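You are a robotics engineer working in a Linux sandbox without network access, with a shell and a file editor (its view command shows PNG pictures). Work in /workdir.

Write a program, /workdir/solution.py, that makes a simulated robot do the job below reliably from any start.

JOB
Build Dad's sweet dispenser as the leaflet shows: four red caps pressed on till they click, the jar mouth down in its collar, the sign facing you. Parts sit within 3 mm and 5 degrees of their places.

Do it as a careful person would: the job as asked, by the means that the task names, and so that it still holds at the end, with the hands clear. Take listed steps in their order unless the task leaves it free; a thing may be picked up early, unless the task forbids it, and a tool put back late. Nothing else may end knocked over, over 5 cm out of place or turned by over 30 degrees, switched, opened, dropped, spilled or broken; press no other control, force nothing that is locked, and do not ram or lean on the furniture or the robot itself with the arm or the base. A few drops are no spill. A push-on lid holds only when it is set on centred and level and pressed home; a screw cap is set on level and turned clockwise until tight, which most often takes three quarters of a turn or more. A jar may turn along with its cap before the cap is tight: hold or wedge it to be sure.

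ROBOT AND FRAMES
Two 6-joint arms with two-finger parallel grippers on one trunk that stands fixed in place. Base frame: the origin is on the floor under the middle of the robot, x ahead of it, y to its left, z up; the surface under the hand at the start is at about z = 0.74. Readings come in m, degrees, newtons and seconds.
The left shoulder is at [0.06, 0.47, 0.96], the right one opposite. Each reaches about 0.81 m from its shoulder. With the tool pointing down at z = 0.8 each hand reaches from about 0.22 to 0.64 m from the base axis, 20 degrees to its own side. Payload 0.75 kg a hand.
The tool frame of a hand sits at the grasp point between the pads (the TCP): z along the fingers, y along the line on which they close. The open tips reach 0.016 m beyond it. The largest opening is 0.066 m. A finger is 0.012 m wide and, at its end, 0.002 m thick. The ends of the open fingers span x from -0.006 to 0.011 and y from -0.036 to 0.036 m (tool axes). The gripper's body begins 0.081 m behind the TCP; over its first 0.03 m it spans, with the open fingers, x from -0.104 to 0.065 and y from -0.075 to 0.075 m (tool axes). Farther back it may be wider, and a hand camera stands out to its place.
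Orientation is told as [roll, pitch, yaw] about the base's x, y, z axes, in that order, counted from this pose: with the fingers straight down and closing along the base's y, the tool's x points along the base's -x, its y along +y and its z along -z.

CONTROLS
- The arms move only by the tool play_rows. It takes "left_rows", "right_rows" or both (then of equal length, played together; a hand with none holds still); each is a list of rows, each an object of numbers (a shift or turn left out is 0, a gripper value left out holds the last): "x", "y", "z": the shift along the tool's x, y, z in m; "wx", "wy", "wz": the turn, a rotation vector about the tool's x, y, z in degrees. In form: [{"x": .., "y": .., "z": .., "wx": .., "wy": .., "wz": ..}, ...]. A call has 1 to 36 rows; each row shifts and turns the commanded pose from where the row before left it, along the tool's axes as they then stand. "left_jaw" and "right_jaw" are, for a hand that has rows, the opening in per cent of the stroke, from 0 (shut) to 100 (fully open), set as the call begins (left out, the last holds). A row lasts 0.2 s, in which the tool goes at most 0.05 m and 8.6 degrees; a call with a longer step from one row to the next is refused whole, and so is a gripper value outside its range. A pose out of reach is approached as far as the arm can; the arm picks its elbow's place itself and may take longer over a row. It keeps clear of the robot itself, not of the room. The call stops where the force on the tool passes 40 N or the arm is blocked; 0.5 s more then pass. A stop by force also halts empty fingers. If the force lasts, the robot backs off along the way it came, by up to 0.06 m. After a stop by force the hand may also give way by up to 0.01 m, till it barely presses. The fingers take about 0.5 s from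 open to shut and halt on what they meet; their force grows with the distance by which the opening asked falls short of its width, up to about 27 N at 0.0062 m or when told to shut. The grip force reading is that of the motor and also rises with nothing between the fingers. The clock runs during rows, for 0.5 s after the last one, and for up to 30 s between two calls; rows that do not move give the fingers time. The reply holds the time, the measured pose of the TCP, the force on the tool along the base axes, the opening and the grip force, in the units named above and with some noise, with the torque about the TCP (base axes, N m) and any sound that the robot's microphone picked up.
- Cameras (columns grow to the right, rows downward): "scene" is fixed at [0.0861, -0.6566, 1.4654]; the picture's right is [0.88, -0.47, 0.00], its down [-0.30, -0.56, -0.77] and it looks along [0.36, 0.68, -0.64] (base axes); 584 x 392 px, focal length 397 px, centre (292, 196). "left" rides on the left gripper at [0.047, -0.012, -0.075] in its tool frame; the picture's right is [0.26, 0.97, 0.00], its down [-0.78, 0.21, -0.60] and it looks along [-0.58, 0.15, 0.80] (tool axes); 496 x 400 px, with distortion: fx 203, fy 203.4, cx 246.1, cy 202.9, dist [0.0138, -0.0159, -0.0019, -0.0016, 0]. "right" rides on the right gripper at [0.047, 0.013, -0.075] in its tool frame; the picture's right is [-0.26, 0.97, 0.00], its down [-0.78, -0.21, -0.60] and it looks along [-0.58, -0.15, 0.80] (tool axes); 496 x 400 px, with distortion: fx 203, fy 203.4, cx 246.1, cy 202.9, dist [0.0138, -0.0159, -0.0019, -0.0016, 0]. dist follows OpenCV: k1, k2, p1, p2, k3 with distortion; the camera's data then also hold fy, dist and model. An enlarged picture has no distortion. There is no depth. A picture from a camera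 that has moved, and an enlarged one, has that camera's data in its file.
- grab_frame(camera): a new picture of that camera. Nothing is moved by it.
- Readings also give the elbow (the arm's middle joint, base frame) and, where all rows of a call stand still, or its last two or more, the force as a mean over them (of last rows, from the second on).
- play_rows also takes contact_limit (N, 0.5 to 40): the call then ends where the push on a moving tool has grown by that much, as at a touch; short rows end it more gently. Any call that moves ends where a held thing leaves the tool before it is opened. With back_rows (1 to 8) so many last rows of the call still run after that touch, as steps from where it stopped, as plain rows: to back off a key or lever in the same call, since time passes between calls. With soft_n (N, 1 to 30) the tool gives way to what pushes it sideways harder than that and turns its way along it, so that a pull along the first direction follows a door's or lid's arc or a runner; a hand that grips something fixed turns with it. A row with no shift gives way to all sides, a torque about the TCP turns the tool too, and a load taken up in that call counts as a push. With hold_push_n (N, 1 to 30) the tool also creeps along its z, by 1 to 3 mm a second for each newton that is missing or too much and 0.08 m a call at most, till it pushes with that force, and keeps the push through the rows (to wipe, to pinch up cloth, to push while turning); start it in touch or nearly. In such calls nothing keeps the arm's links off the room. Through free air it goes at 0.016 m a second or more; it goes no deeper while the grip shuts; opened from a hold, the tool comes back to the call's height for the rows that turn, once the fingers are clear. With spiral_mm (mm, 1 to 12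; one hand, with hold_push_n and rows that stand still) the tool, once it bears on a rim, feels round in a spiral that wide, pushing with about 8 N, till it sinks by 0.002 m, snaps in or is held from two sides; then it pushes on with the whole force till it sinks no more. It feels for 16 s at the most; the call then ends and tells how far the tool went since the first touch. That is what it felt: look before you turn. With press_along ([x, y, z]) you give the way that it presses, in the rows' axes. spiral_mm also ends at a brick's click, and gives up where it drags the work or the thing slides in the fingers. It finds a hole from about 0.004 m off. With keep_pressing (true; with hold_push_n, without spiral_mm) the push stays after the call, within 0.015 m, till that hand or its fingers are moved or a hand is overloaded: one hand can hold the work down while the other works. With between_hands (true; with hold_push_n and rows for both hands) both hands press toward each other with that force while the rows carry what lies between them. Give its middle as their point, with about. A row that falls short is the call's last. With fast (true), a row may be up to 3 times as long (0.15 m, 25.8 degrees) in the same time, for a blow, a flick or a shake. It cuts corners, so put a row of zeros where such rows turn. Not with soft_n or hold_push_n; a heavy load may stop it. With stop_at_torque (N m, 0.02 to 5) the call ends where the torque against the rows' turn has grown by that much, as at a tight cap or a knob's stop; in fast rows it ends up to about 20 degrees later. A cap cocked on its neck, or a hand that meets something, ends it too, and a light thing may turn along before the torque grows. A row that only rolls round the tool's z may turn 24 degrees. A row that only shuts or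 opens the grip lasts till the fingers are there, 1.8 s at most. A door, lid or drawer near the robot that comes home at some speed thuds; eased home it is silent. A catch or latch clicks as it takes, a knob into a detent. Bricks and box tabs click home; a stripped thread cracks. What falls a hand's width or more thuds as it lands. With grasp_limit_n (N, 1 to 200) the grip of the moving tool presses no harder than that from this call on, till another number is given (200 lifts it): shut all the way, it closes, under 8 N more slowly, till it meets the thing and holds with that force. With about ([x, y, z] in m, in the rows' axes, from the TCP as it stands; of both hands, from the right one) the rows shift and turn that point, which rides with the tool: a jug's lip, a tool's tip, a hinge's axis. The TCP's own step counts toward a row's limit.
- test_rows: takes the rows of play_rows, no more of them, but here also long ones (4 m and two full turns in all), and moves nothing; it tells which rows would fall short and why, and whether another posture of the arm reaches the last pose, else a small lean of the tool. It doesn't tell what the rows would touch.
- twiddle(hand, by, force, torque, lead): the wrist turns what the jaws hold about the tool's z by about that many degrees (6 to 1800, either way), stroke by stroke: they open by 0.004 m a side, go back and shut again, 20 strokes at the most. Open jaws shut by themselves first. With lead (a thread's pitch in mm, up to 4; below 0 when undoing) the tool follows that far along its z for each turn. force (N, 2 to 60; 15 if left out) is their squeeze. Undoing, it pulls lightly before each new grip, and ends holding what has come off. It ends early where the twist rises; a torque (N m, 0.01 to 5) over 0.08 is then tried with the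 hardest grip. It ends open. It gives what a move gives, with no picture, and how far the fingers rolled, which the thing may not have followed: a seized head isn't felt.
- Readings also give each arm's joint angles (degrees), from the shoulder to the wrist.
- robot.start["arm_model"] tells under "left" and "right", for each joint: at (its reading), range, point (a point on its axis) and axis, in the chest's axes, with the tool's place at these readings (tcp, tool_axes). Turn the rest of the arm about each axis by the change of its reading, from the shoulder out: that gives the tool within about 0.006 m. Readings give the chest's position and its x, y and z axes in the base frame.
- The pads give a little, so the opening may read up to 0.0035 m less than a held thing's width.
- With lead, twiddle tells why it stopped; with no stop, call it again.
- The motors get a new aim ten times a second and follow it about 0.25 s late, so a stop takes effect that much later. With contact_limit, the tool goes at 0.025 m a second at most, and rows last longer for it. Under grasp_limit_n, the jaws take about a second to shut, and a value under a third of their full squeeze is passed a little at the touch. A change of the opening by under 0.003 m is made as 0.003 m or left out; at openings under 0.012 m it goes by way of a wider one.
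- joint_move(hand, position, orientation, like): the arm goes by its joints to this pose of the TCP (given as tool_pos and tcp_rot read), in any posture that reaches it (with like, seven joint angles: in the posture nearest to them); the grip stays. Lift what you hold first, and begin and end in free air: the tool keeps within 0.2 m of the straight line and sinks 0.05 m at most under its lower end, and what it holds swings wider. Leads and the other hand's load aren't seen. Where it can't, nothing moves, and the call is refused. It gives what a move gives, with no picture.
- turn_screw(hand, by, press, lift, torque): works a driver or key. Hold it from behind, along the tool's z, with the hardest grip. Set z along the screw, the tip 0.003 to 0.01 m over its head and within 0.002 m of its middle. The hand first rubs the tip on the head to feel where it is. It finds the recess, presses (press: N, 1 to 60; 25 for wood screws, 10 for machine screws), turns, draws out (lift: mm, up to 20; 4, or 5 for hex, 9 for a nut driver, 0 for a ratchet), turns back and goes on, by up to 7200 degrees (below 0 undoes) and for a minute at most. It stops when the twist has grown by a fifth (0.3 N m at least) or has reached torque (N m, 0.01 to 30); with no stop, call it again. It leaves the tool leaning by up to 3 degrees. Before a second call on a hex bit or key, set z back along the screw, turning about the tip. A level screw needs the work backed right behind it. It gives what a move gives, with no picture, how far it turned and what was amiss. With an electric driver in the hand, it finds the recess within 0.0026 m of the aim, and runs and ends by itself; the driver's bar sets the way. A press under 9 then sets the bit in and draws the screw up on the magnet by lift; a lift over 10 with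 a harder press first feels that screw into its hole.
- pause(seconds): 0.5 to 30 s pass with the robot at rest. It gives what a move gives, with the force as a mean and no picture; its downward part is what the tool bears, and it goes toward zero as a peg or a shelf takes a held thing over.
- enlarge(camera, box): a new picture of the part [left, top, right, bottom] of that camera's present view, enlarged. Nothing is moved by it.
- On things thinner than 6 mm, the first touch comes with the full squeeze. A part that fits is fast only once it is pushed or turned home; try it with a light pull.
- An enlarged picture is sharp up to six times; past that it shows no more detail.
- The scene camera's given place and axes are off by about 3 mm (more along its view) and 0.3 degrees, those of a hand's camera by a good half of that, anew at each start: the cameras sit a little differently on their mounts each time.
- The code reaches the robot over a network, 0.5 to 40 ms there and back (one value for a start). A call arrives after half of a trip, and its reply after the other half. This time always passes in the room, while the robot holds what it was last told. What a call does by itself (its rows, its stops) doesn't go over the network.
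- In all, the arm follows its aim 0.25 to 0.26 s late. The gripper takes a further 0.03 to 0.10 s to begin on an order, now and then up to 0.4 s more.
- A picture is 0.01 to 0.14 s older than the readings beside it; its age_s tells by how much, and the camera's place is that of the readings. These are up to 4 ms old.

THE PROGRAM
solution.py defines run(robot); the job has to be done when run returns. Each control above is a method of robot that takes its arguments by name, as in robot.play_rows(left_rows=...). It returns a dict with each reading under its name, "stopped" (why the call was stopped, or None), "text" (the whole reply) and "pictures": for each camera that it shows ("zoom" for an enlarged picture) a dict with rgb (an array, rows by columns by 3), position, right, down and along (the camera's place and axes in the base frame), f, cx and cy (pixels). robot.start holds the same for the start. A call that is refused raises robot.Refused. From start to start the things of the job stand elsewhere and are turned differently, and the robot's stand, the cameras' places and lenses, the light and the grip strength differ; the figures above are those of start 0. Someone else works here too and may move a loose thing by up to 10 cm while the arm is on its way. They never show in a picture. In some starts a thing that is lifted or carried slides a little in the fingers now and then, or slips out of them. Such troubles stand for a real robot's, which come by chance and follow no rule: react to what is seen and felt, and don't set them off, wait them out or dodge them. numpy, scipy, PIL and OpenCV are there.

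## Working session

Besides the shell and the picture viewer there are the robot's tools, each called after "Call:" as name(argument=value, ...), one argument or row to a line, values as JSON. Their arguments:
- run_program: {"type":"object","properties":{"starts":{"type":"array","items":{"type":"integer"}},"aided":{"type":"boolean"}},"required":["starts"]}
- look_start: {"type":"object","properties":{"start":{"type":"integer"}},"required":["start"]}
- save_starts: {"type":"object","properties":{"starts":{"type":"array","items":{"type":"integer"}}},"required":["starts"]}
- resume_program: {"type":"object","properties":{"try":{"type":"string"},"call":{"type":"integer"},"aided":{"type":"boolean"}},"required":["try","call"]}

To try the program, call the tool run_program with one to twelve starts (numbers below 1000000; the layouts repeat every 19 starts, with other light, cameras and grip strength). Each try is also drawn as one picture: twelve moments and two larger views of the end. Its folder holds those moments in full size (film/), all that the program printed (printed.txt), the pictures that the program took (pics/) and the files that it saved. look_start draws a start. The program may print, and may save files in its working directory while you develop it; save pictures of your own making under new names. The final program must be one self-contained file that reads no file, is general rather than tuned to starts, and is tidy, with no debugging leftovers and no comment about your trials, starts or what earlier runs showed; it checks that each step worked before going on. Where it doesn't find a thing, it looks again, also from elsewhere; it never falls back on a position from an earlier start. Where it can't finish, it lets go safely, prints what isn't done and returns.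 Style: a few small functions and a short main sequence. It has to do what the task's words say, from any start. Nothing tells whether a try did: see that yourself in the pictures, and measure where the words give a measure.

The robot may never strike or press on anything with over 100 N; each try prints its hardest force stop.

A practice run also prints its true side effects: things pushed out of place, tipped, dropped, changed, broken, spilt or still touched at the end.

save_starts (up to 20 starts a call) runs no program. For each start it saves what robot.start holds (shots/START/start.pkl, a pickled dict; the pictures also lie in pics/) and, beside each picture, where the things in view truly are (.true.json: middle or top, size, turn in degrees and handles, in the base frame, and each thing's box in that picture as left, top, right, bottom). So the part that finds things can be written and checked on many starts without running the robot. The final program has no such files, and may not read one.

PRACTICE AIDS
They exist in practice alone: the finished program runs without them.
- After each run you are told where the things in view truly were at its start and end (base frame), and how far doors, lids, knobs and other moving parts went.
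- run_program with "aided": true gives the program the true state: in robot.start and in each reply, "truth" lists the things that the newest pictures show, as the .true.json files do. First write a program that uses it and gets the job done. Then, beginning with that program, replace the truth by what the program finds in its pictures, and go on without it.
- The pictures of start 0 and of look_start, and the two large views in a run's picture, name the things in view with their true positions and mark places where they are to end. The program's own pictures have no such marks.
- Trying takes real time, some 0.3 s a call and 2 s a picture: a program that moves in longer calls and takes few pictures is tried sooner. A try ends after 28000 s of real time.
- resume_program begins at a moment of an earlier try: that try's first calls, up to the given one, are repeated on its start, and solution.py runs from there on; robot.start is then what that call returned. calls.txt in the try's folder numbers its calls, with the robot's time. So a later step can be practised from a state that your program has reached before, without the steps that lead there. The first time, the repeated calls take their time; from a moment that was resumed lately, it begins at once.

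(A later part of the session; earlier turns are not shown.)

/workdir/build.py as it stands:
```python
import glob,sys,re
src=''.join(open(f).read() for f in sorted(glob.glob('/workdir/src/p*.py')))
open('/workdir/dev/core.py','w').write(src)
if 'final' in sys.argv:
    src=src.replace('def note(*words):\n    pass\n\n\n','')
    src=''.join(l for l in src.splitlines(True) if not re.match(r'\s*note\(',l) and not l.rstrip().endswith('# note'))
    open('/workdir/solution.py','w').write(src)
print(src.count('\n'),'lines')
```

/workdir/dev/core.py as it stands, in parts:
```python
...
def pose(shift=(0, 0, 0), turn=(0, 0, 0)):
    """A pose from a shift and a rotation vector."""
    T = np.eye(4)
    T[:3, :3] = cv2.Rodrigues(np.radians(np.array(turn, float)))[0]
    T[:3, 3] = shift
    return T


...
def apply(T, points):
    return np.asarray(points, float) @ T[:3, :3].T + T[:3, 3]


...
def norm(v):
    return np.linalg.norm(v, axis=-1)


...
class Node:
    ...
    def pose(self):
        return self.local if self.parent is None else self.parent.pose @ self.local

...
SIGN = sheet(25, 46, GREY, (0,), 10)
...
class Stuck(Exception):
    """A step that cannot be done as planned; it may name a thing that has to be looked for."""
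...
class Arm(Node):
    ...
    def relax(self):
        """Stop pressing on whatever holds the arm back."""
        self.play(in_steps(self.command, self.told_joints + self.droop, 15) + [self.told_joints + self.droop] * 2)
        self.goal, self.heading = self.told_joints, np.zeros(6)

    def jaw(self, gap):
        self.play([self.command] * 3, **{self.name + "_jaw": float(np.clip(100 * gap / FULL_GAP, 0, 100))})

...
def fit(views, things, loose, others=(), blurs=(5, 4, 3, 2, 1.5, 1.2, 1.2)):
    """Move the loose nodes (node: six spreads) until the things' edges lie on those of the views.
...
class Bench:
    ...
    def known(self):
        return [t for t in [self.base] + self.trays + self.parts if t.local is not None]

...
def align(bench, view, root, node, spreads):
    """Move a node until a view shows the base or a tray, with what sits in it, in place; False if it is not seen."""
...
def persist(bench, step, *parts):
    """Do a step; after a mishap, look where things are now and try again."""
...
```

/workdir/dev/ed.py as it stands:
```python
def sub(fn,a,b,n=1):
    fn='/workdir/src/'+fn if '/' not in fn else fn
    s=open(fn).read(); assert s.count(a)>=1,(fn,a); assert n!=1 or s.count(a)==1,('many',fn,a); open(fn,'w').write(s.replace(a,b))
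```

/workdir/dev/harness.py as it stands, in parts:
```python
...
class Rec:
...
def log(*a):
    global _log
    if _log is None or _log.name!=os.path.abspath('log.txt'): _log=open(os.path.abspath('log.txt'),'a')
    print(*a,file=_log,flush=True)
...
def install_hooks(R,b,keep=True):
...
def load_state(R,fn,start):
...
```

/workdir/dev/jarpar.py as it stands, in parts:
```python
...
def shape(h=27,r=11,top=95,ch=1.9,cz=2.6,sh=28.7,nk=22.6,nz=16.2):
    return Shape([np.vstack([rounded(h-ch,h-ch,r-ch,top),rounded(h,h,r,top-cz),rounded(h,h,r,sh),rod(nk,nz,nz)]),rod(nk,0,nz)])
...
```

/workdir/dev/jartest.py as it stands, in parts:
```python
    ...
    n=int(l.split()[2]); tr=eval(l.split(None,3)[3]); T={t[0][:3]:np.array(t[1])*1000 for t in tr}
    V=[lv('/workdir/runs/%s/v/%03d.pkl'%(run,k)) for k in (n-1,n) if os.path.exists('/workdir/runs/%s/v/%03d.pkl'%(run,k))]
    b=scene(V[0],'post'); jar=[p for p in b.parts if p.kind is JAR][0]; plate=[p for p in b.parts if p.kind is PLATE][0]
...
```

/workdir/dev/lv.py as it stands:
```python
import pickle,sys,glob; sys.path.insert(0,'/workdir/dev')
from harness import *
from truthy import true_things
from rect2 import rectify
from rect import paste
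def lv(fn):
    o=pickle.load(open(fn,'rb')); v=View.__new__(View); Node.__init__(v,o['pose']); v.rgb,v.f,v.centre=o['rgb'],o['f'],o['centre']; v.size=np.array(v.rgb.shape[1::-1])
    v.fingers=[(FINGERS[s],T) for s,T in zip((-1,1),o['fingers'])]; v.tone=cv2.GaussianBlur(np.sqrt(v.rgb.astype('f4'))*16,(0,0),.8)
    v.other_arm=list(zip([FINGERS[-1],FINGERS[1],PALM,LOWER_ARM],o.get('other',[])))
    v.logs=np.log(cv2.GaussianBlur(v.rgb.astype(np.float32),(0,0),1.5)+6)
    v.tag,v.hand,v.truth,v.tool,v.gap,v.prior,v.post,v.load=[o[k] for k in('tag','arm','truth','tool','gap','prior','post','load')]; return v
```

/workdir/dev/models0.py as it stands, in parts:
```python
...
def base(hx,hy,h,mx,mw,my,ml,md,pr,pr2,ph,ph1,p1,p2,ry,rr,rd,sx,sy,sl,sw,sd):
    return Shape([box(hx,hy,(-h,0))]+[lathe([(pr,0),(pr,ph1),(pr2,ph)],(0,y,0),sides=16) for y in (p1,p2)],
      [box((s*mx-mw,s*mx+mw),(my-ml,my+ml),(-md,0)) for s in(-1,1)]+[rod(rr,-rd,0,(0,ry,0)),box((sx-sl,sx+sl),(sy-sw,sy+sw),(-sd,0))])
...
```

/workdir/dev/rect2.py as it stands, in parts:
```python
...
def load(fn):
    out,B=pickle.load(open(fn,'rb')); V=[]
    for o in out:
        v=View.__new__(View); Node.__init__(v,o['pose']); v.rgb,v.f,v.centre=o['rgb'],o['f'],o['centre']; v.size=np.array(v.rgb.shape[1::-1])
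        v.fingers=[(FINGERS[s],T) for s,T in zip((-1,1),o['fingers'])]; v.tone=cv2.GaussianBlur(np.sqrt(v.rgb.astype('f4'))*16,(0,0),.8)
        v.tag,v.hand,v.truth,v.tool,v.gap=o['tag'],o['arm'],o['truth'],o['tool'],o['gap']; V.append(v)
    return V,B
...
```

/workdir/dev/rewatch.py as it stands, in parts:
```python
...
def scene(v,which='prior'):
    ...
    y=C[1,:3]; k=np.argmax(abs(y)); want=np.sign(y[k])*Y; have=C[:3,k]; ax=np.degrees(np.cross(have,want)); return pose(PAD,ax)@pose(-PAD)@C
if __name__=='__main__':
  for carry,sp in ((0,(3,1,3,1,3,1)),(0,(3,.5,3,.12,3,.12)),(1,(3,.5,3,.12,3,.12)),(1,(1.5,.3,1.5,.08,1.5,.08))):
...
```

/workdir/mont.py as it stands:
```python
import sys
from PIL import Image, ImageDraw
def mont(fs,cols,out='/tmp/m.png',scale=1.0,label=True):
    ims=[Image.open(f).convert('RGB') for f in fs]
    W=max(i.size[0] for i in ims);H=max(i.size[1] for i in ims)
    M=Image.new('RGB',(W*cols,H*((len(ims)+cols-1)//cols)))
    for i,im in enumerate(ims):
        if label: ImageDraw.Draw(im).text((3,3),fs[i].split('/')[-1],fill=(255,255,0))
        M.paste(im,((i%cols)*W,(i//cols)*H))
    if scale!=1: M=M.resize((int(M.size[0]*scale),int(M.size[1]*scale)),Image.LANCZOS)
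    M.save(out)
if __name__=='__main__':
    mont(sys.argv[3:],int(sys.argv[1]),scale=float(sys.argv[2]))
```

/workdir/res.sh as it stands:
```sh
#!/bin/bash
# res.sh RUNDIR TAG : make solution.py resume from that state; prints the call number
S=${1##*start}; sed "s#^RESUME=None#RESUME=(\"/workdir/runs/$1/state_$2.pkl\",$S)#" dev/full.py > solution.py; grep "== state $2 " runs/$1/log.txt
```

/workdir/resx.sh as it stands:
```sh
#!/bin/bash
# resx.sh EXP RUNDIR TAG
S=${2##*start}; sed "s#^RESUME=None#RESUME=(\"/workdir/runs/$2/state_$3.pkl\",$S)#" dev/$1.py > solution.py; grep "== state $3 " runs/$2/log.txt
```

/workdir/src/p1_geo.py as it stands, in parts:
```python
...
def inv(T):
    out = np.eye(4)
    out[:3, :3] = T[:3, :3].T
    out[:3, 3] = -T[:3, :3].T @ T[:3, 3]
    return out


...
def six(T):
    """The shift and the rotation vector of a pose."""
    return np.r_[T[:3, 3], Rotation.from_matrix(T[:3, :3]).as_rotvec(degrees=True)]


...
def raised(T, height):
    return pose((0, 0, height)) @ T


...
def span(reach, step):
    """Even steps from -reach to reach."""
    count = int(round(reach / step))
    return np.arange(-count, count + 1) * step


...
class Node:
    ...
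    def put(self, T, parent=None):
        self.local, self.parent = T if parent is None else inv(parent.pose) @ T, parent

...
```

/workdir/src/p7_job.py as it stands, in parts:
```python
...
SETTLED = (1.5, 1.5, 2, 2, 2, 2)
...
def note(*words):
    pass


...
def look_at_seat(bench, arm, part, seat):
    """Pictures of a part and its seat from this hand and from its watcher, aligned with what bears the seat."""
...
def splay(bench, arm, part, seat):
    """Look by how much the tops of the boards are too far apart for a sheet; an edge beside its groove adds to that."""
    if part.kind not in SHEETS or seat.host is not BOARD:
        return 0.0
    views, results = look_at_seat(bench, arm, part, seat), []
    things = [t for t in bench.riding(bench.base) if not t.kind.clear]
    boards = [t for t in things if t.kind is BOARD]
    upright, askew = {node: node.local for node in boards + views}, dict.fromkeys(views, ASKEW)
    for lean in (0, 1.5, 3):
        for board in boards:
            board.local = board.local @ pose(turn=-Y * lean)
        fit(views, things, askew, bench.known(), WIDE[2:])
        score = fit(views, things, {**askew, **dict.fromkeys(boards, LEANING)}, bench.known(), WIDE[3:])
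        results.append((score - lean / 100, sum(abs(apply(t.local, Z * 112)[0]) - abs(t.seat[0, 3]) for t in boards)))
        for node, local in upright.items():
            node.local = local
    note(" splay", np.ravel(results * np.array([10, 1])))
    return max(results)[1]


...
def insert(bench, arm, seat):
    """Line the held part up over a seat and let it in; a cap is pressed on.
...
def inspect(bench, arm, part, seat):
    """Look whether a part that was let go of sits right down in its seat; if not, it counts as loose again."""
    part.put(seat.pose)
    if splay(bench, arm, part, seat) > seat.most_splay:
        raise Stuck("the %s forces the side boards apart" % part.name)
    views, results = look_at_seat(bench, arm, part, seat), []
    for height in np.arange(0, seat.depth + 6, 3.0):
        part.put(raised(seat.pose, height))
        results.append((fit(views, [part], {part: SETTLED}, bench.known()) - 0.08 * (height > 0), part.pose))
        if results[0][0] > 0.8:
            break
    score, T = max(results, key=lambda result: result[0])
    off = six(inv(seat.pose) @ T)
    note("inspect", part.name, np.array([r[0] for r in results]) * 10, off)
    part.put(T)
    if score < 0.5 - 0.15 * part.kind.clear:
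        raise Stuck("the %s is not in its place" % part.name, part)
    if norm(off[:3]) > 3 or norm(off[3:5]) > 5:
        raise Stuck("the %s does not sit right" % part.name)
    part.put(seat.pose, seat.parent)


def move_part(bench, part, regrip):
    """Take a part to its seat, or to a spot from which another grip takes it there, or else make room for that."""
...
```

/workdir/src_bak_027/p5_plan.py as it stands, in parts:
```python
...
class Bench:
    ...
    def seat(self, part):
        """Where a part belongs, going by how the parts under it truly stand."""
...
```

View /tmp/m.png

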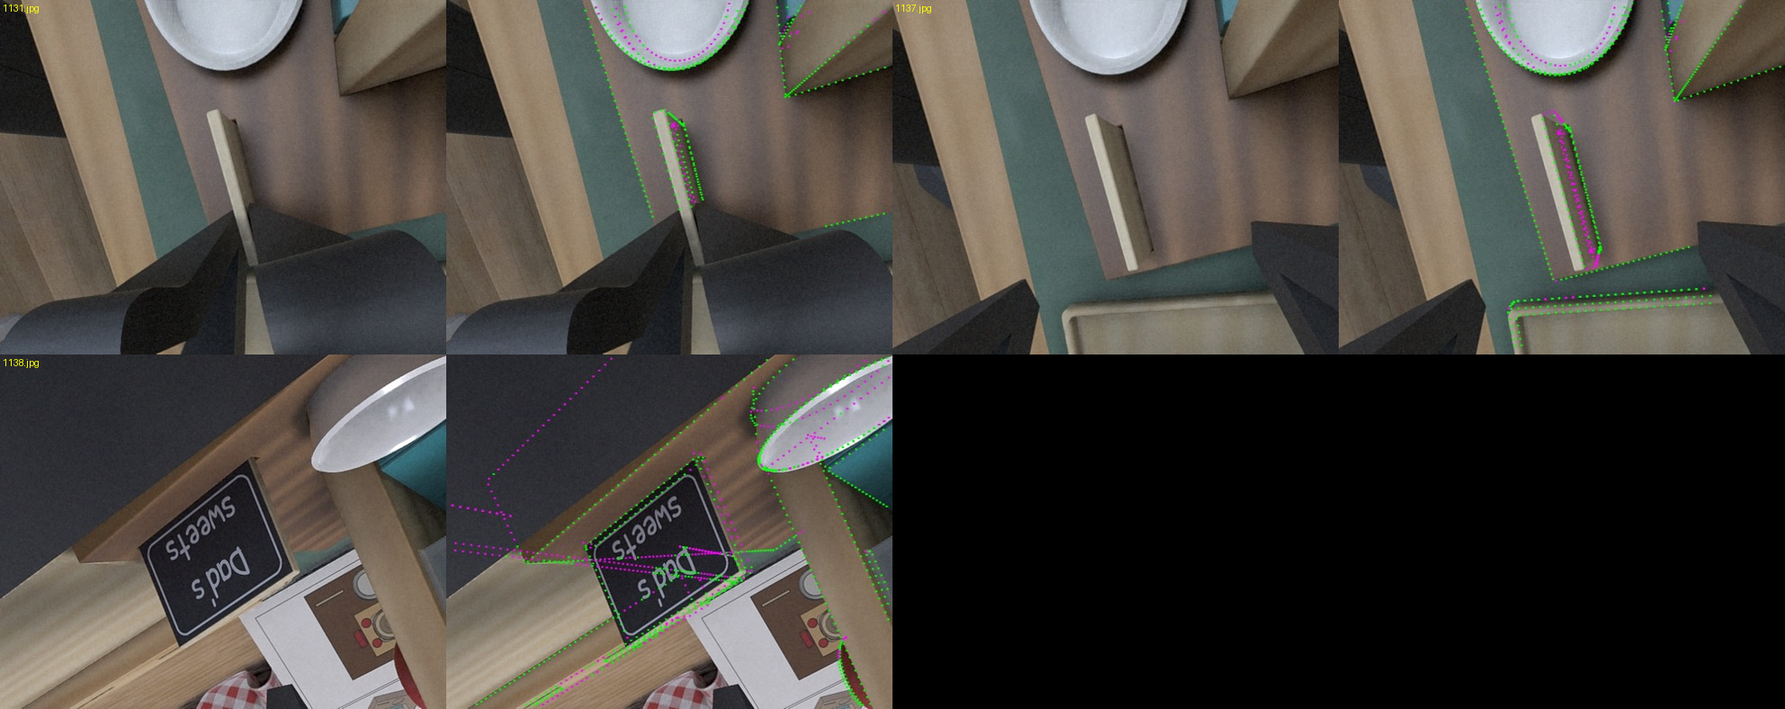

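```bash
cd /workdir/dev && cat > signlean.py <<'E'
from rewatch import *
import re,sys
def cases():
    for f in sorted(glob.glob('/workdir/runs/059_*/log.txt'))+sorted(glob.glob('/workdir/runs/04[34]_*/log.txt')):
        for l in open(f):
            if 'inspect sign' in l: yield os.path.dirname(f),int(l.split()[0][1:])
if __name__=='__main__':
  for d,n in cases():
    V=[lv('%s/v/%03d.pkl'%(d,k)) for k in (n-1,n) if os.path.exists('%s/v/%03d.pkl'%(d,k))]
    b=scene(V[0],'post'); sg=b.parts[-1]; S=b.base.pose@sg.seat; sg.put(S)
    for v in V[1:]: align(b,v,b.base,v,ASKEW)
    out=[]
    for lean in (0,-5,-2.5,2.5,5):
        sg.put(S@pose(Z*5,X*lean)@pose(-Z*5)); sc=fit(V,[sg],{sg:SETTLED},b.known(),*eval(sys.argv[1])); o=six(inv(S)@sg.pose); out.append((sc,o[3],o[1]))
    tr=[t['tilt'] for t in V[-1].truth if 'sign' in t['name']]
    print(d[-12:],n,tr,' | '.join('%.2f %4.1f %4.1f'%o for o in out),'=> %.1f'%max(out)[1])
E
python3 signlean.py "[]"; python3 signlean.py "[WIDE[5:]]"
```

```text
059_start162 954 [2] 0.64  1.5  0.4 | 0.83 -5.9 -2.1 | 0.84 -2.3  0.1 | 0.91  3.6  0.8 | 0.93  4.6  1.6 => 4.6
059_start162 1002 [0] 0.93 -0.4 -0.4 | 0.79 -6.0 -0.9 | 0.91 -0.6 -0.5 | 0.95  1.2  0.9 | 0.69  5.9  0.8 => 1.2
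059_start163 942 [1] 0.96  0.9 -0.2 | 0.80 -6.2 -1.9 | 0.87 -4.2 -0.4 | 0.96  2.6  1.2 | 0.69  6.2  0.2 => 0.9
059_start164 1037 [0] 0.90 -0.4 -0.9 | 0.87 -6.2 -1.8 | 0.88 -1.8  1.6 | 0.92  2.0  1.0 | 0.69  5.0 -0.5 => 2.0
059_start165 1016 [2] 0.91  0.9 -0.2 | 0.74 -3.9 -0.1 | 0.77 -3.4  0.1 | 0.90  2.7  1.2 | 0.71  5.9  0.0 => 0.9
059_start166 998 [3] 0.84 -1.6 -0.5 | 0.77 -4.5 -1.1 | 0.85 -1.6 -0.6 | 0.96  3.4 -0.6 | 0.96  3.5 -0.5 => 3.4
059_start167 1099 [0] 0.90 -1.3 -0.9 | 0.84 -5.0 -0.0 | 0.90 -1.3 -0.9 | 0.92  1.0  0.9 | 0.72  6.0  1.1 => 1.0
059_start168 1029 [0] 0.89  2.3  0.3 | 0.85 -5.4 -2.1 | 0.91 -3.2 -0.5 | 0.90  2.5  0.5 | 0.91  4.2  1.6 => -3.2
059_start169 1138 [5] 0.75 -0.6 -0.3 | 0.73 -6.2 -1.7 | 0.76 -0.7 -0.3 | 0.91  4.3 -0.3 | 0.89  5.6  0.7 => 4.3
/043_start76 984 [] 0.77 -0.9  0.1 | 0.70 -4.5 -0.6 | 0.66 -1.8 -0.4 | 0.93  4.6  0.8 | 0.93  5.1  1.2 => 5.1
/043_start78 743 [] 0.84 -1.3  0.7 | 0.81 -4.1 -0.8 | 0.87 -2.4 -0.2 | 0.66  2.9  0.2 | 0.66  3.4  0.6 => -2.4
/043_start80 808 [] 0.92  0.2 -0.6 | 0.81 -5.8 -1.5 | 0.84 -4.9 -0.8 | 0.91  2.5  1.3 | 0.70  5.1 -0.5 => 0.2
/043_start82 830 [] 0.95 -0.2  0.2 | 0.85 -5.6 -0.4 | 0.92 -1.4 -0.6 | 0.76  4.7  0.4 | 0.76  5.2  0.8 => -0.2
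/043_start84 768 [] 0.55 -0.9 -0.3 | 0.50 -6.4 -0.7 | 0.64 -1.8 -0.9 | 0.46  6.6  2.0 | 0.43  5.8  1.4 => -1.8
/043_start86 888 [] 0.89 -0.1  0.8 | 0.75 -5.4  0.4 | 0.89 -0.5  0.5 | 0.69  3.1 -0.4 | 0.64  5.3  1.2 => -0.1
/043_start88 747 [] 0.89 -1.7 -1.5 | 0.89 -6.2 -1.4 | 0.74 -4.7 -1.1 | 0.92  1.8  1.1 | 0.74  5.8  0.6 => 1.8
/043_start93 777 [] 0.91  0.8 -0.0 | 0.86 -5.1 -1.0 | 0.89 -1.6  1.7 | 0.94  2.5  1.3 | 0.68  6.1  0.3 => 2.5
044_start100 881 [] 0.94  0.3  0.4 | 0.85 -6.1 -0.8 | 0.93 -2.1 -1.4 | 0.94  1.3  1.2 | 0.69  5.5  0.7 => 0.3
044_start102 777 [] 0.95 -0.2 -0.4 | 0.90 -5.8 -1.2 | 0.85 -4.2 -0.1 | 0.94  1.7  1.1 | 0.70  5.5  0.3 => -0.2
044_start104 849 [] 0.88  0.4 -0.4 | 0.83 -4.5 -0.3 | 0.79 -1.1  2.2 | 0.89  0.5 -0.3 | 0.67  6.0  0.2 => 0.5
044_start108 757 [] 0.94 -0.4  0.5 | 0.79 -4.9  0.9 | 0.95 -0.9  0.1 | 0.74  4.8  1.0 | 0.72  5.2  1.1 => -0.9
044_start109 779 [] 0.93  0.0  0.5 | 0.88 -5.8 -0.4 | 0.95 -1.1 -0.4 | 0.72  5.1  1.0 | 0.70  5.9  1.3 => -1.1
044_start110 789 [] 0.95 -0.2  0.2 | 0.84 -5.5 -0.1 | 0.95 -1.0 -0.4 | 0.72  4.8  0.6 | 0.69  4.9  0.5 => -1.0
044_start111 736 [] 0.72  1.6 -0.1 | 0.93 -4.0 -0.6 | 0.93 -3.3 -0.1 | 0.69  2.7  0.8 | 0.68  2.9  0.2 => -3.3
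044_start113 948 [] 0.64 -1.4 -0.6 | 0.72 -4.8 -0.9 | 0.64 -1.5 -0.5 | 0.89  3.4 -0.6 | 0.86  5.3  0.9 => 3.4
/044_start96 968 [] 0.75  1.1 -0.6 | 0.94 -4.0 -0.6 | 0.94 -3.9 -0.6 | 0.74  2.2  0.3 | 0.75  4.9  2.5 => -4.0
059_start162 954 [2] 0.70  0.3  0.1 | 0.74 -5.8 -1.4 | 0.81 -2.4  0.0 | 0.91  3.6  0.8 | 0.94  4.1  1.3 => 4.1
059_start162 1002 [0] 0.93 -0.4 -0.4 | 0.81 -6.1 -1.1 | 0.74 -4.0 -0.5 | 0.94  1.0  0.7 | 0.65  5.3  0.3 => 1.0
059_start163 942 [1] 0.97  1.9  0.6 | 0.78 -4.4 -0.4 | 0.84 -4.1 -0.3 | 0.95  2.4  1.0 | 0.69  6.7  0.6 => 1.9
059_start164 1037 [0] 0.89 -0.3 -0.9 | 0.88 -6.2 -1.8 | 0.88 -3.3  0.3 | 0.88  0.6 -0.1 | 0.69  4.8 -0.6 => -0.3
059_start165 1016 [2] 0.92  0.9 -0.2 | 0.75 -3.9  0.1 | 0.70 -3.8 -0.2 | 0.91  1.9  0.6 | 0.71  6.7  0.6 => 0.9
059_start166 998 [3] 0.83 -1.6 -0.5 | 0.78 -5.0 -1.5 | 0.84 -1.8 -0.6 | 0.95  3.4 -0.5 | 0.96  3.7 -0.3 => 3.7
059_start167 1099 [0] 0.94 -1.2 -0.8 | 0.82 -4.9  0.1 | 0.75 -3.5 -0.8 | 0.62  3.3  0.8 | 0.71  5.6  0.8 => -1.2
059_start168 1029 [0] 0.76  1.3  0.3 | 0.65 -4.8 -0.3 | 0.91 -2.7 -0.1 | 0.86  2.4  0.4 | 0.70  2.6 -1.1 => -2.7
059_start169 1138 [5] 0.72 -0.7 -0.3 | 0.66 -5.2 -0.9 | 0.71 -3.2 -0.3 | 0.65  3.1  0.8 | 0.89  5.5  0.7 => 5.5
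/043_start76 984 [] 0.68 -1.7 -0.3 | 0.72 -3.9 -0.0 | 0.68 -1.8 -0.3 | 0.92  4.6  0.8 | 0.92  5.1  1.1 => 5.1
/043_start78 743 [] 0.89 -2.8 -0.6 | 0.72 -6.7 -1.0 | 0.84 -2.4 -0.2 | 0.67  2.8  0.2 | 0.66  3.3  0.5 => -2.8
/043_start80 808 [] 0.89  0.2 -0.5 | 0.81 -4.6 -0.6 | 0.79 -4.7 -0.7 | 0.90  2.6  1.4 | 0.69  5.9  0.2 => 2.6
/043_start82 830 [] 0.93 -1.4 -0.6 | 0.81 -5.6 -0.4 | 0.92 -1.5 -0.7 | 0.77  4.9  0.6 | 0.76  5.2  0.8 => -1.4
/043_start84 768 [] 0.58 -1.6 -0.8 | 0.48 -7.7 -1.8 | 0.64 -1.8 -0.8 | 0.46  6.2  1.7 | 0.42  3.4 -0.6 => -1.8
/043_start86 888 [] 0.89 -0.8  0.2 | 0.47 -6.0 -1.0 | 0.89 -1.1  0.0 | 0.64  3.9  0.3 | 0.64  5.5  1.4 => -0.8
/043_start88 747 [] 0.83  0.3  0.1 | 0.81 -5.2 -0.6 | 0.71 -3.0 -0.2 | 0.91  1.6  0.9 | 0.74  6.1  0.8 => 1.6
/043_start93 777 [] 0.92  0.9  0.1 | 0.89 -5.1 -1.0 | 0.74 -1.7  0.3 | 0.94  2.2  1.1 | 0.69  6.2  0.4 => 2.2
044_start100 881 [] 0.92  0.4  0.5 | 0.77 -5.9 -0.7 | 0.69 -2.7 -0.8 | 0.71  0.4 -1.0 | 0.69  5.5  0.7 => 0.4
044_start102 777 [] 0.95 -0.2 -0.4 | 0.88 -5.6 -1.1 | 0.75 -2.0 -0.5 | 0.94 -0.0 -0.3 | 0.68  5.6  0.3 => -0.2
044_start104 849 [] 0.92  0.5 -0.3 | 0.79 -4.5 -0.3 | 0.70 -3.5 -0.6 | 0.92  0.5 -0.3 | 0.67  6.3  0.4 => 0.5
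044_start108 757 [] 0.95 -0.7  0.3 | 0.79 -4.8  0.8 | 0.92 -1.3 -0.2 | 0.74  4.8  1.0 | 0.71  5.2  1.1 => -0.7
044_start109 779 [] 0.93  0.1  0.6 | 0.87 -5.7 -0.4 | 0.95 -1.2 -0.4 | 0.69  3.2  0.2 | 0.69  5.7  1.1 => -1.2
044_start110 789 [] 0.91 -0.7 -0.2 | 0.80 -5.2  0.1 | 0.61 -3.0 -0.5 | 0.61  2.7  0.4 | 0.69  5.1  0.6 => -0.7
044_start111 736 [] 0.69  0.5 -0.1 | 0.95 -4.7 -1.2 | 0.93 -3.3 -0.1 | 0.72  2.5  0.3 | 0.64  3.1  0.1 => -4.7
044_start113 948 [] 0.63 -1.5 -0.6 | 0.67 -3.7 -0.1 | 0.58 -2.9 -0.5 | 0.77  3.2  0.1 | 0.87  5.2  0.8 => 5.2
/044_start96 968 [] 0.74  1.1 -0.6 | 0.93 -4.0 -0.6 | 0.92 -3.9 -0.6 | 0.74  2.1  0.2 | 0.76  4.1  1.8 => -4.0
```

```bash
cd /workdir/dev && cat > signlean2.py <<'E'
from signlean import *
for d,n in cases():
    V=[lv('%s/v/%03d.pkl'%(d,k)) for k in (n-1,n) if os.path.exists('%s/v/%03d.pkl'%(d,k))]
    b=scene(V[0],'post'); sg=b.parts[-1]; S=b.base.pose@sg.seat; sg.put(S)
    for v in V[1:]: align(b,v,b.base,v,ASKEW)
    res=[]
    for sp,bl in (((1,.3,.5,1,.5,.7),WIDE[5:]),(SETTLED,(5, 4, 3, 2, 1.5, 1.2, 1.2))):
      out=[]
      for lean in (-5,-2.5,0,2.5,5):
        sg.put(S@pose(Z*5,X*lean)@pose(-Z*5)); sc=fit(V,[sg],{sg:sp},b.known(),bl); out.append((sc,apply(inv(S)@sg.pose,Z*46)[1]))
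      res.append(out)
    tr=[t['tilt'] for t in V[-1].truth if 'sign' in t['name']]
    print(d[-8:],tr,' | '.join('%.2f %4.1f'%o for o in res[0]),'=> %4.1f %4.1f'%(max(res[0])[1],max(res[1])[1]))
E
python3 signlean2.py; cd ..; python3 mont.py 1 1 runs/059_start168/v/102[89].jpg
```

```text
start162 [2] 0.68  3.3 | 0.76  2.0 | 0.69 -0.2 | 0.93 -2.1 | 0.93 -2.1 => -2.1 -2.1
start162 [0] 0.81  3.8 | 0.75  2.7 | 0.95 -0.1 | 0.95 -0.1 | 0.65 -4.0 => -0.1 -0.1
start163 [1] 0.76  3.1 | 0.87  3.0 | 0.97 -0.9 | 0.97 -0.9 | 0.67 -4.7 => -0.9 -0.9
start164 [0] 0.86  3.2 | 0.86  2.8 | 0.89 -0.6 | 0.89 -0.6 | 0.67 -4.5 => -0.6 -0.6
start165 [2] 0.78  3.2 | 0.71  2.9 | 0.92 -0.9 | 0.91 -0.9 | 0.70 -4.7 => -0.9 -0.9
start166 [3] 0.75  2.5 | 0.84  0.9 | 0.83  0.7 | 0.95 -3.2 | 0.95 -3.3 => -3.2 -3.3
start167 [0] 0.82  4.0 | 0.75  2.1 | 0.88  0.1 | 0.62 -1.7 | 0.71 -3.7 =>  0.1  0.1
start168 [0] 0.64  3.5 | 0.92  2.0 | 0.77 -0.9 | 0.85 -1.5 | 0.59 -3.5 =>  2.0  2.1
start169 [5] 0.67  3.3 | 0.69  2.3 | 0.71  0.2 | 0.65 -1.7 | 0.90 -3.7 => -3.7 -3.7
_start76 [] 0.71  3.1 | 0.69  1.1 | 0.68  1.0 | 0.92 -2.9 | 0.92 -2.9 => -2.9 -2.9
_start78 [] 0.72  4.3 | 0.85  1.7 | 0.86  1.7 | 0.66 -2.1 | 0.65 -2.1 =>  1.7  1.7
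_start80 [] 0.81  3.1 | 0.80  3.1 | 0.90 -0.7 | 0.91 -0.7 | 0.69 -4.6 => -0.7 -0.7
_start82 [] 0.79  4.1 | 0.91  0.5 | 0.92  0.5 | 0.76 -3.3 | 0.77 -3.3 =>  0.5  0.3
_start84 [] 0.49  4.3 | 0.64  0.6 | 0.57  0.5 | 0.45 -3.3 | 0.35 -3.3 =>  0.6  0.6
_start86 [] 0.47  3.8 | 0.88  0.9 | 0.89  0.9 | 0.68 -2.8 | 0.63 -3.0 =>  0.9  0.9
_start88 [] 0.82  3.6 | 0.69  2.3 | 0.82 -0.2 | 0.92 -0.4 | 0.74 -4.1 => -0.4 -0.4
_start93 [] 0.85  3.1 | 0.74  1.7 | 0.92 -0.7 | 0.94 -0.7 | 0.67 -4.6 => -0.7 -0.7
start100 [] 0.72  4.1 | 0.71  1.3 | 0.92  0.2 | 0.83 -0.4 | 0.70 -3.7 =>  0.2  0.2
start102 [] 0.82  3.4 | 0.79  1.1 | 0.95 -0.3 | 0.95 -0.3 | 0.68 -4.1 => -0.3 -0.3
start104 [] 0.78  3.3 | 0.67  2.2 | 0.91 -0.7 | 0.94 -0.7 | 0.67 -4.6 => -0.7 -0.7
start108 [] 0.76  4.6 | 0.89  0.8 | 0.94  0.8 | 0.76 -2.9 | 0.72 -3.1 =>  0.8  0.8
start109 [] 0.83  4.1 | 0.95  0.5 | 0.93  0.5 | 0.64 -1.7 | 0.70 -3.4 =>  0.5  0.5
start110 [] 0.80  4.3 | 0.63  2.0 | 0.90  0.4 | 0.59 -1.8 | 0.70 -3.5 =>  0.4  0.4
start111 [] 0.95  2.6 | 0.93  2.6 | 0.68 -0.5 | 0.72 -1.6 | 0.64 -2.3 =>  2.6  2.6
start113 [] 0.66  2.9 | 0.58  1.8 | 0.63  0.6 | 0.86 -3.3 | 0.86 -3.3 => -3.3 -3.3
_start96 [] 0.93  2.6 | 0.93  2.5 | 0.74 -1.4 | 0.74 -1.4 | 0.75 -1.5 =>  2.5  2.6
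```

View /tmp/m.png

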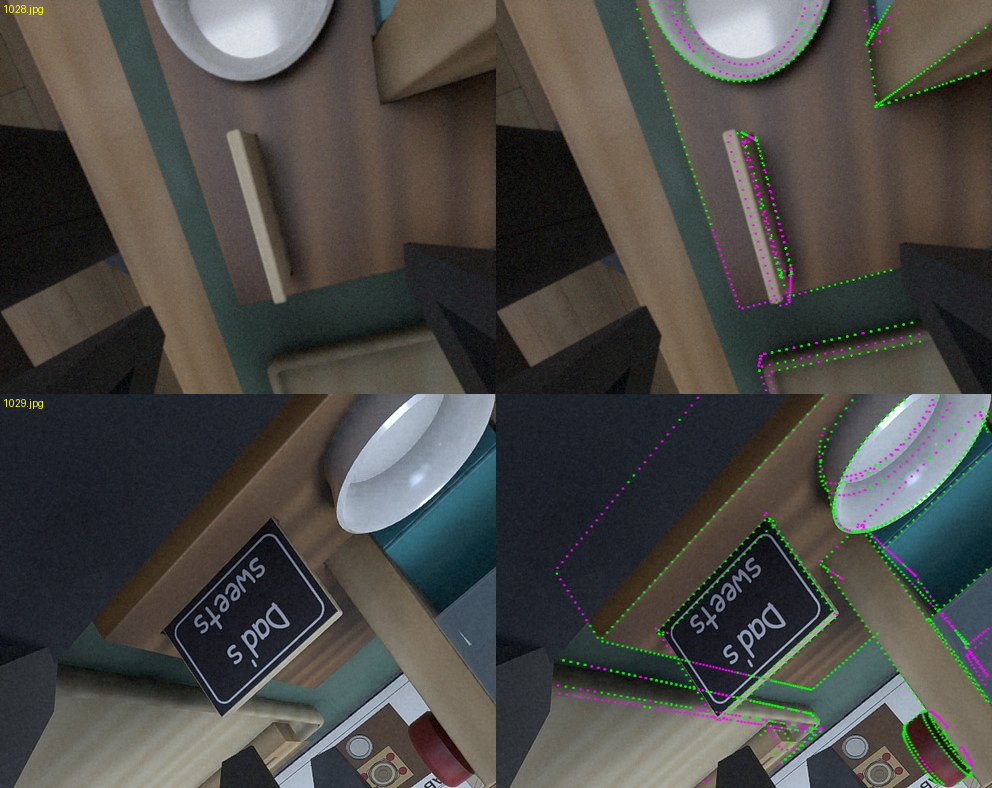

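```bash
cd /workdir/dev && python3 - <<'E'
from ed import sub
sub('p7_job.py','''    views, results = look_at_seat(bench, arm, part, seat), []
    for height in np.arange(0, seat.depth + 6, 3.0):
        part.put(raised(seat.pose, height))
        results.append((fit(views, [part], {part: SETTLED}, bench.known()) - 0.08 * (height > 0), part.pose))
        if results[0][0] > 0.8:
            break
''','''    views, results = look_at_seat(bench, arm, part, seat), []
    may_lean = part.kind is SIGN and seat.parent is bench.base
    for height in np.arange(0, seat.depth + 6, 3.0):
        for lean in span(5, 2.5) if may_lean and height == 0 else [0]:
            part.put(raised(seat.pose, height) @ pose(turn=X * lean))
            results.append((fit(views, [part], {part: SETTLED}, bench.known()) - 0.08 * (height > 0), part.pose))
        if height == 0 and max(score for score, _ in results) > 0.8:
            break
''')
sub('p7_job.py','''        raise Stuck("the %s does not sit right" % part.name)
''','''        raise Stuck("the %s does not sit right" % part.name)
    note("  top", apply(inv(seat.pose) @ T, 2 * part.shape.middle)[1])
    if may_lean and abs(apply(inv(seat.pose) @ T, 2 * part.shape.middle)[1]) > 2.4:
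        raise Stuck("the %s leans in its slot" % part.name)
''')
E
cd .. && python3 build.py; grep -n "def span" -A3 src/p1_geo.py; grep -n "self.middle" src/p1_geo.py
cat > dev/expsign.py <<'E'
import sys; sys.path.insert(0,'/workdir/dev')
from harness import *
RESUME=None
def run(robot):
    R=Rec(robot); keep=core.release,core.inspect; K=[0]
    try:
        b=load_state(R,*RESUME); install_hooks(R,b); sg=b.parts[-1]
        tr=lambda:[(t['centre'],t['tilt']) for t in R.truth if 'sign' in t['name']]
        def release(bench,arm,T,parent=None):
            K[0]+=1; log('REL',K[0],'gentle' if K[0]%2 else 'plain',six(inv(T)@arm.load.pose),tr())
            if K[0]%2: arm.relax(); arm.jaw(arm.grip.width+2.5)
            keep[0](bench,arm,T,parent)
        def inspect(*a):
            try: keep[1](*a)
            except Stuck as s: log('FLAG',s)
            log('TRUE',tr())
        core.release,core.inspect=release,inspect
        for n in range(14):
            persist(b,install,sg); sg.put(sg.pose); sg.grips_tried=[]
            if K[0]>=14: break
    except Exception: log(traceback.format_exc()); print(traceback.format_exc()[-120:])
    core.release,core.inspect=keep; CUR['flush']()
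E
./resx.sh expsign 059_start166 dish; python3 dev/drysol.py | tail -3 | cut -c1-150; grep -c Traceback /tmp/dry/log.txt
```

```text
1971 lines
82:def span(reach, step):
83-    """Even steps from -reach to reach."""
84-    count = int(round(reach / step))
85-    return np.arange(-count, count + 1) * step
148:        self.middle = (self.corners.min(0) + self.corners.max(0)) / 2
149:        self.radius = norm(self.corners - self.middle).max()
== state dish call 958 time 1811.8 1783.5 cpu 137
    raise Stuck("the %s does not get to its place" % part.name)
core.Stuck: the sign does not get to its place

1
```

```bash
cd /workdir && grep -E "REL|FLAG|top|inspect" /tmp/dry/log.txt | head -6 | cut -c1-150
```

```text
REL 1 gentle [ 0.   0.   0.7 -0.3 -0.5 -0. ] []
#1002 inspect sign [9. 9. 9. 9. 9.] [ 0.  0.  0. -5.  0.  0.]
#1002   top 4.0
FLAG the sign leans in its slot
REL 2 plain [ 0.  -0.1  0.7 -0.3 -0.5  0. ] []
#1045 inspect sign [9. 9. 9. 9. 9.] [ 0.  0.  0. -5.  0.  0.]
```

```bash
cd /workdir/dev && python3 - <<'E'
from ed import sub
sub('p7_job.py','''for lean in span(5, 2.5) if may_lean and height == 0 else [0]:''','''for lean in (0, -2.5, 2.5, -5, 5) if may_lean and height == 0 else (0,):''')
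E
cd .. && python3 build.py; ./resx.sh expsign 059_start166 dish; python3 dev/drysol.py | tail -3 | cut -c1-150; grep -c Traceback /tmp/dry/log.txt
```

```text
1971 lines
== state dish call 958 time 1811.8 1783.5 cpu 137
#1560 inspect sign [9. 9. 9. 9. 9.] [0. 0. 0. 0. 0. 0.]
#1560   top 0.0
TRUE []
0
```

Call:
resume_program(
  try="059_start166",
  call=958,
  aided=true,
)

```text
start 166: the program ran to its end; ended at 3071 s after 736 calls; force stops 0; side effects: none; picture: runs/061_start166/film.png
truly, at the start (base frame, m): oak dispenser base middle [0.414, -0.008, 0.759], turned -171.0 degrees; sweet chute middle [0.447, 0.175, 0.765], turned -89.0 degrees; grooved side board middle [0.446, 0.29, 0.816], turned -89.0 degrees; grooved side board middle [0.446, 0.36, 0.816], turned -89.0 degrees; dosing drum middle [0.301, 0.206, 0.773], turned -89.0 degrees; dispenser panel middle [0.48, -0.32, 0.78], turned -90.0 degrees; acrylic pane middle [0.48, -0.412, 0.78], turned -90.0 degrees; collared top plate middle [0.3, -0.24, 0.759], turned -90.0 degrees; upturned glass jar middle [0.314, -0.44, 0.793], turned 1.0 degrees; sweet dish middle [0.288, 0.329, 0.755], turned 9.0 degrees; chalkboard sign middle [0.48, -0.228, 0.773], turned -90.0 degrees; dowel cap middle [0.41, -0.212, 0.754], turned -90.0 degrees; dowel cap middle [0.376, -0.392, 0.754], turned -114.0 degrees; dowel cap middle [0.41, -0.272, 0.754], turned -90.0 degrees; dowel cap middle [0.372, -0.329, 0.754], turned 36.0 degrees; fittings tray middle [0.375, -0.32, 0.751], turned -90.0 degrees
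truly, at the end (base frame, m): oak dispenser base middle [0.364, -0.004, 0.759], turned -90.0 degrees; sweet chute middle [0.39, -0.005, 0.789], turned -90.0 degrees; grooved side board middle [0.389, 0.03, 0.824], turned -90.0 degrees; grooved side board middle [0.389, -0.038, 0.824], turned 90.0 degrees; dosing drum middle [0.389, -0.011, 0.844], turned -90.0 degrees; dispenser panel middle [0.423, -0.004, 0.84], turned 90.0 degrees; acrylic pane middle [0.356, -0.004, 0.84], turned 90.0 degrees; collared top plate middle [0.39, -0.003, 0.883], turned 90.0 degrees; upturned glass jar middle [0.391, -0.004, 0.929], turned 0.0 degrees; sweet dish middle [0.313, -0.004, 0.774], turned 130.0 degrees; chalkboard sign middle [0.301, -0.071, 0.783], turned -90.0 degrees; dowel cap middle [0.369, -0.038, 0.89], turned 15.0 degrees; dowel cap middle [0.369, 0.03, 0.89], turned 110.0 degrees; dowel cap middle [0.409, 0.03, 0.89], turned 16.0 degrees; dowel cap middle [0.409, -0.038, 0.89], turned -177.0 degrees; fittings tray middle [0.377, -0.32, 0.751], turned -90.0 degrees
```

```bash
cd /workdir; grep -E "REL|FLAG|  top|TRUE|STUCK|Trace" runs/061_start166/log.txt | cut -c1-130
```

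```text
REL 1 gentle [ 0.4  0.4  0.7 -1.5 -1.   0.1] [([0.301, -0.07, 0.783], 3)]
#1003   top 1.4
TRUE [([0.301, -0.07, 0.783], 3)]
REL 2 plain [ 0.7  0.4 -1.  -0.3 -1.6  0. ] [([0.302, -0.07, 0.783], 2)]
#1046   top -3.1
FLAG the sign leans in its slot
TRUE [([0.3, -0.07, 0.783], 4)]
REL 3 gentle [-0.5  0.1 -1.  -0.  -1.4  0.1] [([0.301, -0.071, 0.784], 1)]
#1096   top 2.6
FLAG the sign leans in its slot
TRUE [([0.302, -0.071, 0.783], 3)]
REL 4 plain [0.6 0.2 0.5 0.1 0.1 0.2] [([0.302, -0.071, 0.783], 0)]
#1140   top 0.4
TRUE [([0.302, -0.071, 0.783], 0)]
REL 5 gentle [ 0.3  0.3  0.7 -0.1 -0.5 -0.2] [([0.302, -0.07, 0.784], 0)]
#1215   top 0.1
TRUE [([0.302, -0.07, 0.783], 0)]
REL 6 plain [ 0.3  0.4  0.8 -0.4 -0.8  0.2] [([0.302, -0.07, 0.784], 1)]
#1274   top -3.6
FLAG the sign leans in its slot
TRUE [([0.3, -0.07, 0.783], 5)]
REL 7 gentle [-1.   0.1  0.4  0.8 -1.2  0.1] [([0.301, -0.071, 0.787], 2)]
#1341   top 0.1
TRUE [([0.302, -0.071, 0.783], 0)]
REL 8 plain [ 0.1  0.2 -1.7 -0.2 -0.6  0.2] [([0.303, -0.07, 0.783], 1)]
#1385   top 0.1
TRUE [([0.302, -0.07, 0.783], 0)]
REL 9 gentle [ 0.4  0.6 -0.3  0.3 -0.7  0.2] [([0.302, -0.07, 0.783], 1)]
#1428   top 3.0
FLAG the sign leans in its slot
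TRUE [([0.304, -0.07, 0.783], 5)]
REL 10 plain [-0.3  0.2 -1.4 -1.  -1.1 -0.1] [([0.303, -0.071, 0.783], 0)]
#1477   top 0.4
TRUE [([0.303, -0.07, 0.783], 0)]
REL 11 gentle [ 0.7  0.4 -1.  -0.  -0.2 -0.1] [([0.303, -0.07, 0.783], 1)]
#1522   top -1.7
TRUE [([0.302, -0.07, 0.783], 2)]
REL 12 plain [ 0.3  0.3  0.1 -0.7 -0.5 -0.1] [([0.303, -0.07, 0.783], 1)]
#1564   top 0.1
TRUE [([0.303, -0.07, 0.783], 0)]
REL 13 gentle [-0.5  0.6  1.1 -0.2 -0.1 -0. ] [([0.303, -0.07, 0.784], 1)]
#1608   top 0.2
TRUE [([0.303, -0.07, 0.783], 0)]
REL 14 plain [ 0.7  0.4  0.5 -0.7 -1.1 -0.1] [([0.303, -0.07, 0.783], 1)]
#1651   top -3.7
FLAG the sign leans in its slot
TRUE [([0.301, -0.07, 0.783], 5)]
REL 15 gentle [ 1.7 -0.6  0.9  0.5 -1.8  0.1] [([0.302, -0.071, 0.783], 1)]
#1694   top -2.2
TRUE [([0.301, -0.071, 0.783], 3)]
```

```bash
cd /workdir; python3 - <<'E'
import re,glob,numpy as np,collections
np.set_printoptions(precision=1,suppress=True,linewidth=160)
D=collections.defaultdict(list)
for f in glob.glob('runs/059_*/log.txt')+glob.glob('runs/044_*/log.txt')+glob.glob('runs/061_*/log.txt'):
    for l in open(f):
        m=re.match(r'#\d+ inspect ([a-z ]+?)[ \d]*\[.*\] \[(.*)\]',l)
        if m: D[m[1]+'*'*('061' in f)].append(np.array(m[2].split(),float))
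for k,v in D.items():
    v=np.array(v); print(k,len(v),'yaw',np.sort(abs(v[:,5]))[-4:],'all',np.sort(np.linalg.norm(v[:,3:],axis=1))[-7:])
E
sed -n '/#1140 /,/#1215 /p' runs/061_start166/log.txt | grep -E "watch|plan|lifted|grasp" | cut -c1-150
```

```text
chute 18 yaw [0.4 0.4 0.4 0.6] all [0.5 0.5 0.5 0.5 0.5 0.5 0.7]
right side board 18 yaw [0.3 0.3 0.4 0.6] all [0.7 0.7 0.9 0.9 0.9 1.  1.1]
left side board 18 yaw [0.1 0.1 0.2 0.3] all [0.2 0.3 0.3 0.3 0.3 0.4 0.5]
drum 18 yaw [0.4 0.4 0.5 0.7] all [0.6 0.6 0.7 0.7 0.8 0.9 0.9]
acrylic pane 18 yaw [0.7 0.8 0.9 1.2] all [0.7 0.7 1.  1.  1.3 1.3 1.4]
back panel 18 yaw [0.5 0.5 0.7 0.8] all [0.6 0.7 0.7 0.7 0.8 1.  1.4]
top plate 18 yaw [0.3 0.3 0.5 0.6] all [0.4 0.4 0.4 0.4 0.4 0.5 0.6]
jar 34 yaw [1.4 1.8 1.8 2.3] all [1.3 1.4 1.6 1.8 1.8 1.8 2.3]
dish 17 yaw [0.3 0.4 0.5 0.5] all [1.1 1.1 1.2 1.2 1.2 1.4 1.7]
sign 18 yaw [0.4 0.5 0.5 0.8] all [1.1 1.1 1.4 1.6 1.6 1.7 2.5]
sign* 15 yaw [0.2 0.3 0.6 1.1] all [2.1 3.4 3.4 3.4 3.6 3.9 4.1]
#1140 plan sign right True 0.6 [  15.9    0.    43.3   -0.  -170.    -0. ]
#1147 grasp sign [-0.6 -0.1  0.6 -0.2 -0.1 -0.1]
#1150  lifted sign [9.7] 1.0
#1154  watch 2 8.9 [ 0.3  0.6  1.2 -0.1 -0.3 -0.1] at [-1.9  2.4 38.   0.3  0.3 -0.3] rise 38.1
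#1157  watch 2 9.8 [ 0.1  0.3 -1.8 -0.1 -0.4 -0.2] at [-0.5  1.8 24.8  0.4 -0.2 -0.3] rise 24.9
#1172  watch 2 8.7 [-0.3 -0.5  2.9  0.2  7.6  0. ] at [-4.   0.2  5.   0.2  6.4  0.2] rise 7.8
#1180  watch 2 8.7 [ 0.2 -0.1 -0.4  0.2  6.   0. ] at [-2.9  0.3  2.9  0.4 10.8  0. ] rise 7.6
#1185  watch 2 9.6 [ 0.5  0.5 -2.9 -0.2  0.7 -0. ] at [-1.   1.9 24.2  0.   1.1 -0.1] rise 24.7
#1201  watch 2 9.4 [-0.3 -0.2  0.4  0.2 -0.  -0. ] at [ 0.2  0.3  4.5 -0.2 -0.2  0.5] rise 4.6
#1207  watch 2 8.8 [-0.1 -0.1 -0.1  0.  -0.2 -0. ] at [ 0.3  0.3  0.7 -0.1 -0.5 -0.2] rise 1.0
```

```bash
cd /workdir/dev && python3 - <<'E'
from ed import sub
sub('p7_job.py','''    if norm(off[:3]) > 3 or norm(off[3:5]) > 5:''','''    if norm(off[:3]) > 3 or norm(off[3:5]) > 5 or abs(off[5]) > 4:''')
E
cd .. && python3 build.py && ./res.sh 059_start166 base && python3 dev/drysol.py | tail -3 | cut -c1-150; grep -c Traceback /tmp/dry/log.txt; python3 build.py final && python3 dev/lint.py; diff solution_057.py solution.py; cp solution.py solution_062.py; rm -rf src_bak_062; cp -r src src_bak_062; df -h /workdir | tail -1
```

```text
1971 lines
== state base call 123 time 106.8 256.2 cpu 40
Mishap: the cap 1 does not go in
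Stopped: the cap 1 does not go in
Not in place: cap 1, cap 2, cap 3, cap 4, jar, dish, sign
0
1945 lines
186 functions, longest [(30, 'insert'), (28, 'drag'), (26, 'fit'), (25, 'plan_move'), (24, 'post_watcher')] max width 143
1683a1684
>     The sinking arm drifts ahead, so the jar, which has much play, is aimed a millimetre short within its collar.
1699c1700
<             let_down(arm, seat.pose, rim, end)
---
>             let_down(arm, pose(-X * (part.kind is JAR)) @ seat.pose, rim, end)
1737a1739
>     may_lean = part.kind is SIGN and seat.parent is bench.base
1739,1741c1741,1744
<         part.put(raised(seat.pose, height))
<         results.append((fit(views, [part], {part: SETTLED}, bench.known()) - 0.08 * (height > 0), part.pose))
<         if results[0][0] > 0.8:
---
>         for lean in (0, -2.5, 2.5, -5, 5) if may_lean and height == 0 else (0,):
>             part.put(raised(seat.pose, height) @ pose(turn=X * lean))
>             results.append((fit(views, [part], {part: SETTLED}, bench.known()) - 0.08 * (height > 0), part.pose))
>         if height == 0 and max(score for score, _ in results) > 0.8:
1748c1751
<     if norm(off[:3]) > 3 or norm(off[3:5]) > 5:
---
>     if norm(off[:3]) > 3 or norm(off[3:5]) > 5 or abs(off[5]) > 4:
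1749a1753,1754
>     if may_lean and abs(apply(inv(seat.pose) @ T, 2 * part.shape.middle)[1]) > 2.4:
>         raise Stuck("the %s leans in its slot" % part.name)
1759a1765
>     park(bench, arm.other)
1774c1780,1783
<     """Move a part till it is in its seat; one that is still in a hand from a failed try is gripped anew."""
---
>     """Move a part till it is in its seat; one that is still in a hand from a failed try is gripped anew.
> 
>     A base that has been moved while it is still bare is brought back first.
>     """
1776a1786,1787
>     if bench.loose() == bench.parts:
>         bring_base(bench)
1808c1819
<         for arm in bench.arms:
---
>         for arm in (a for a in bench.arms if a.load is None):
/dev/vda        252G   12G   70G  15% /
```

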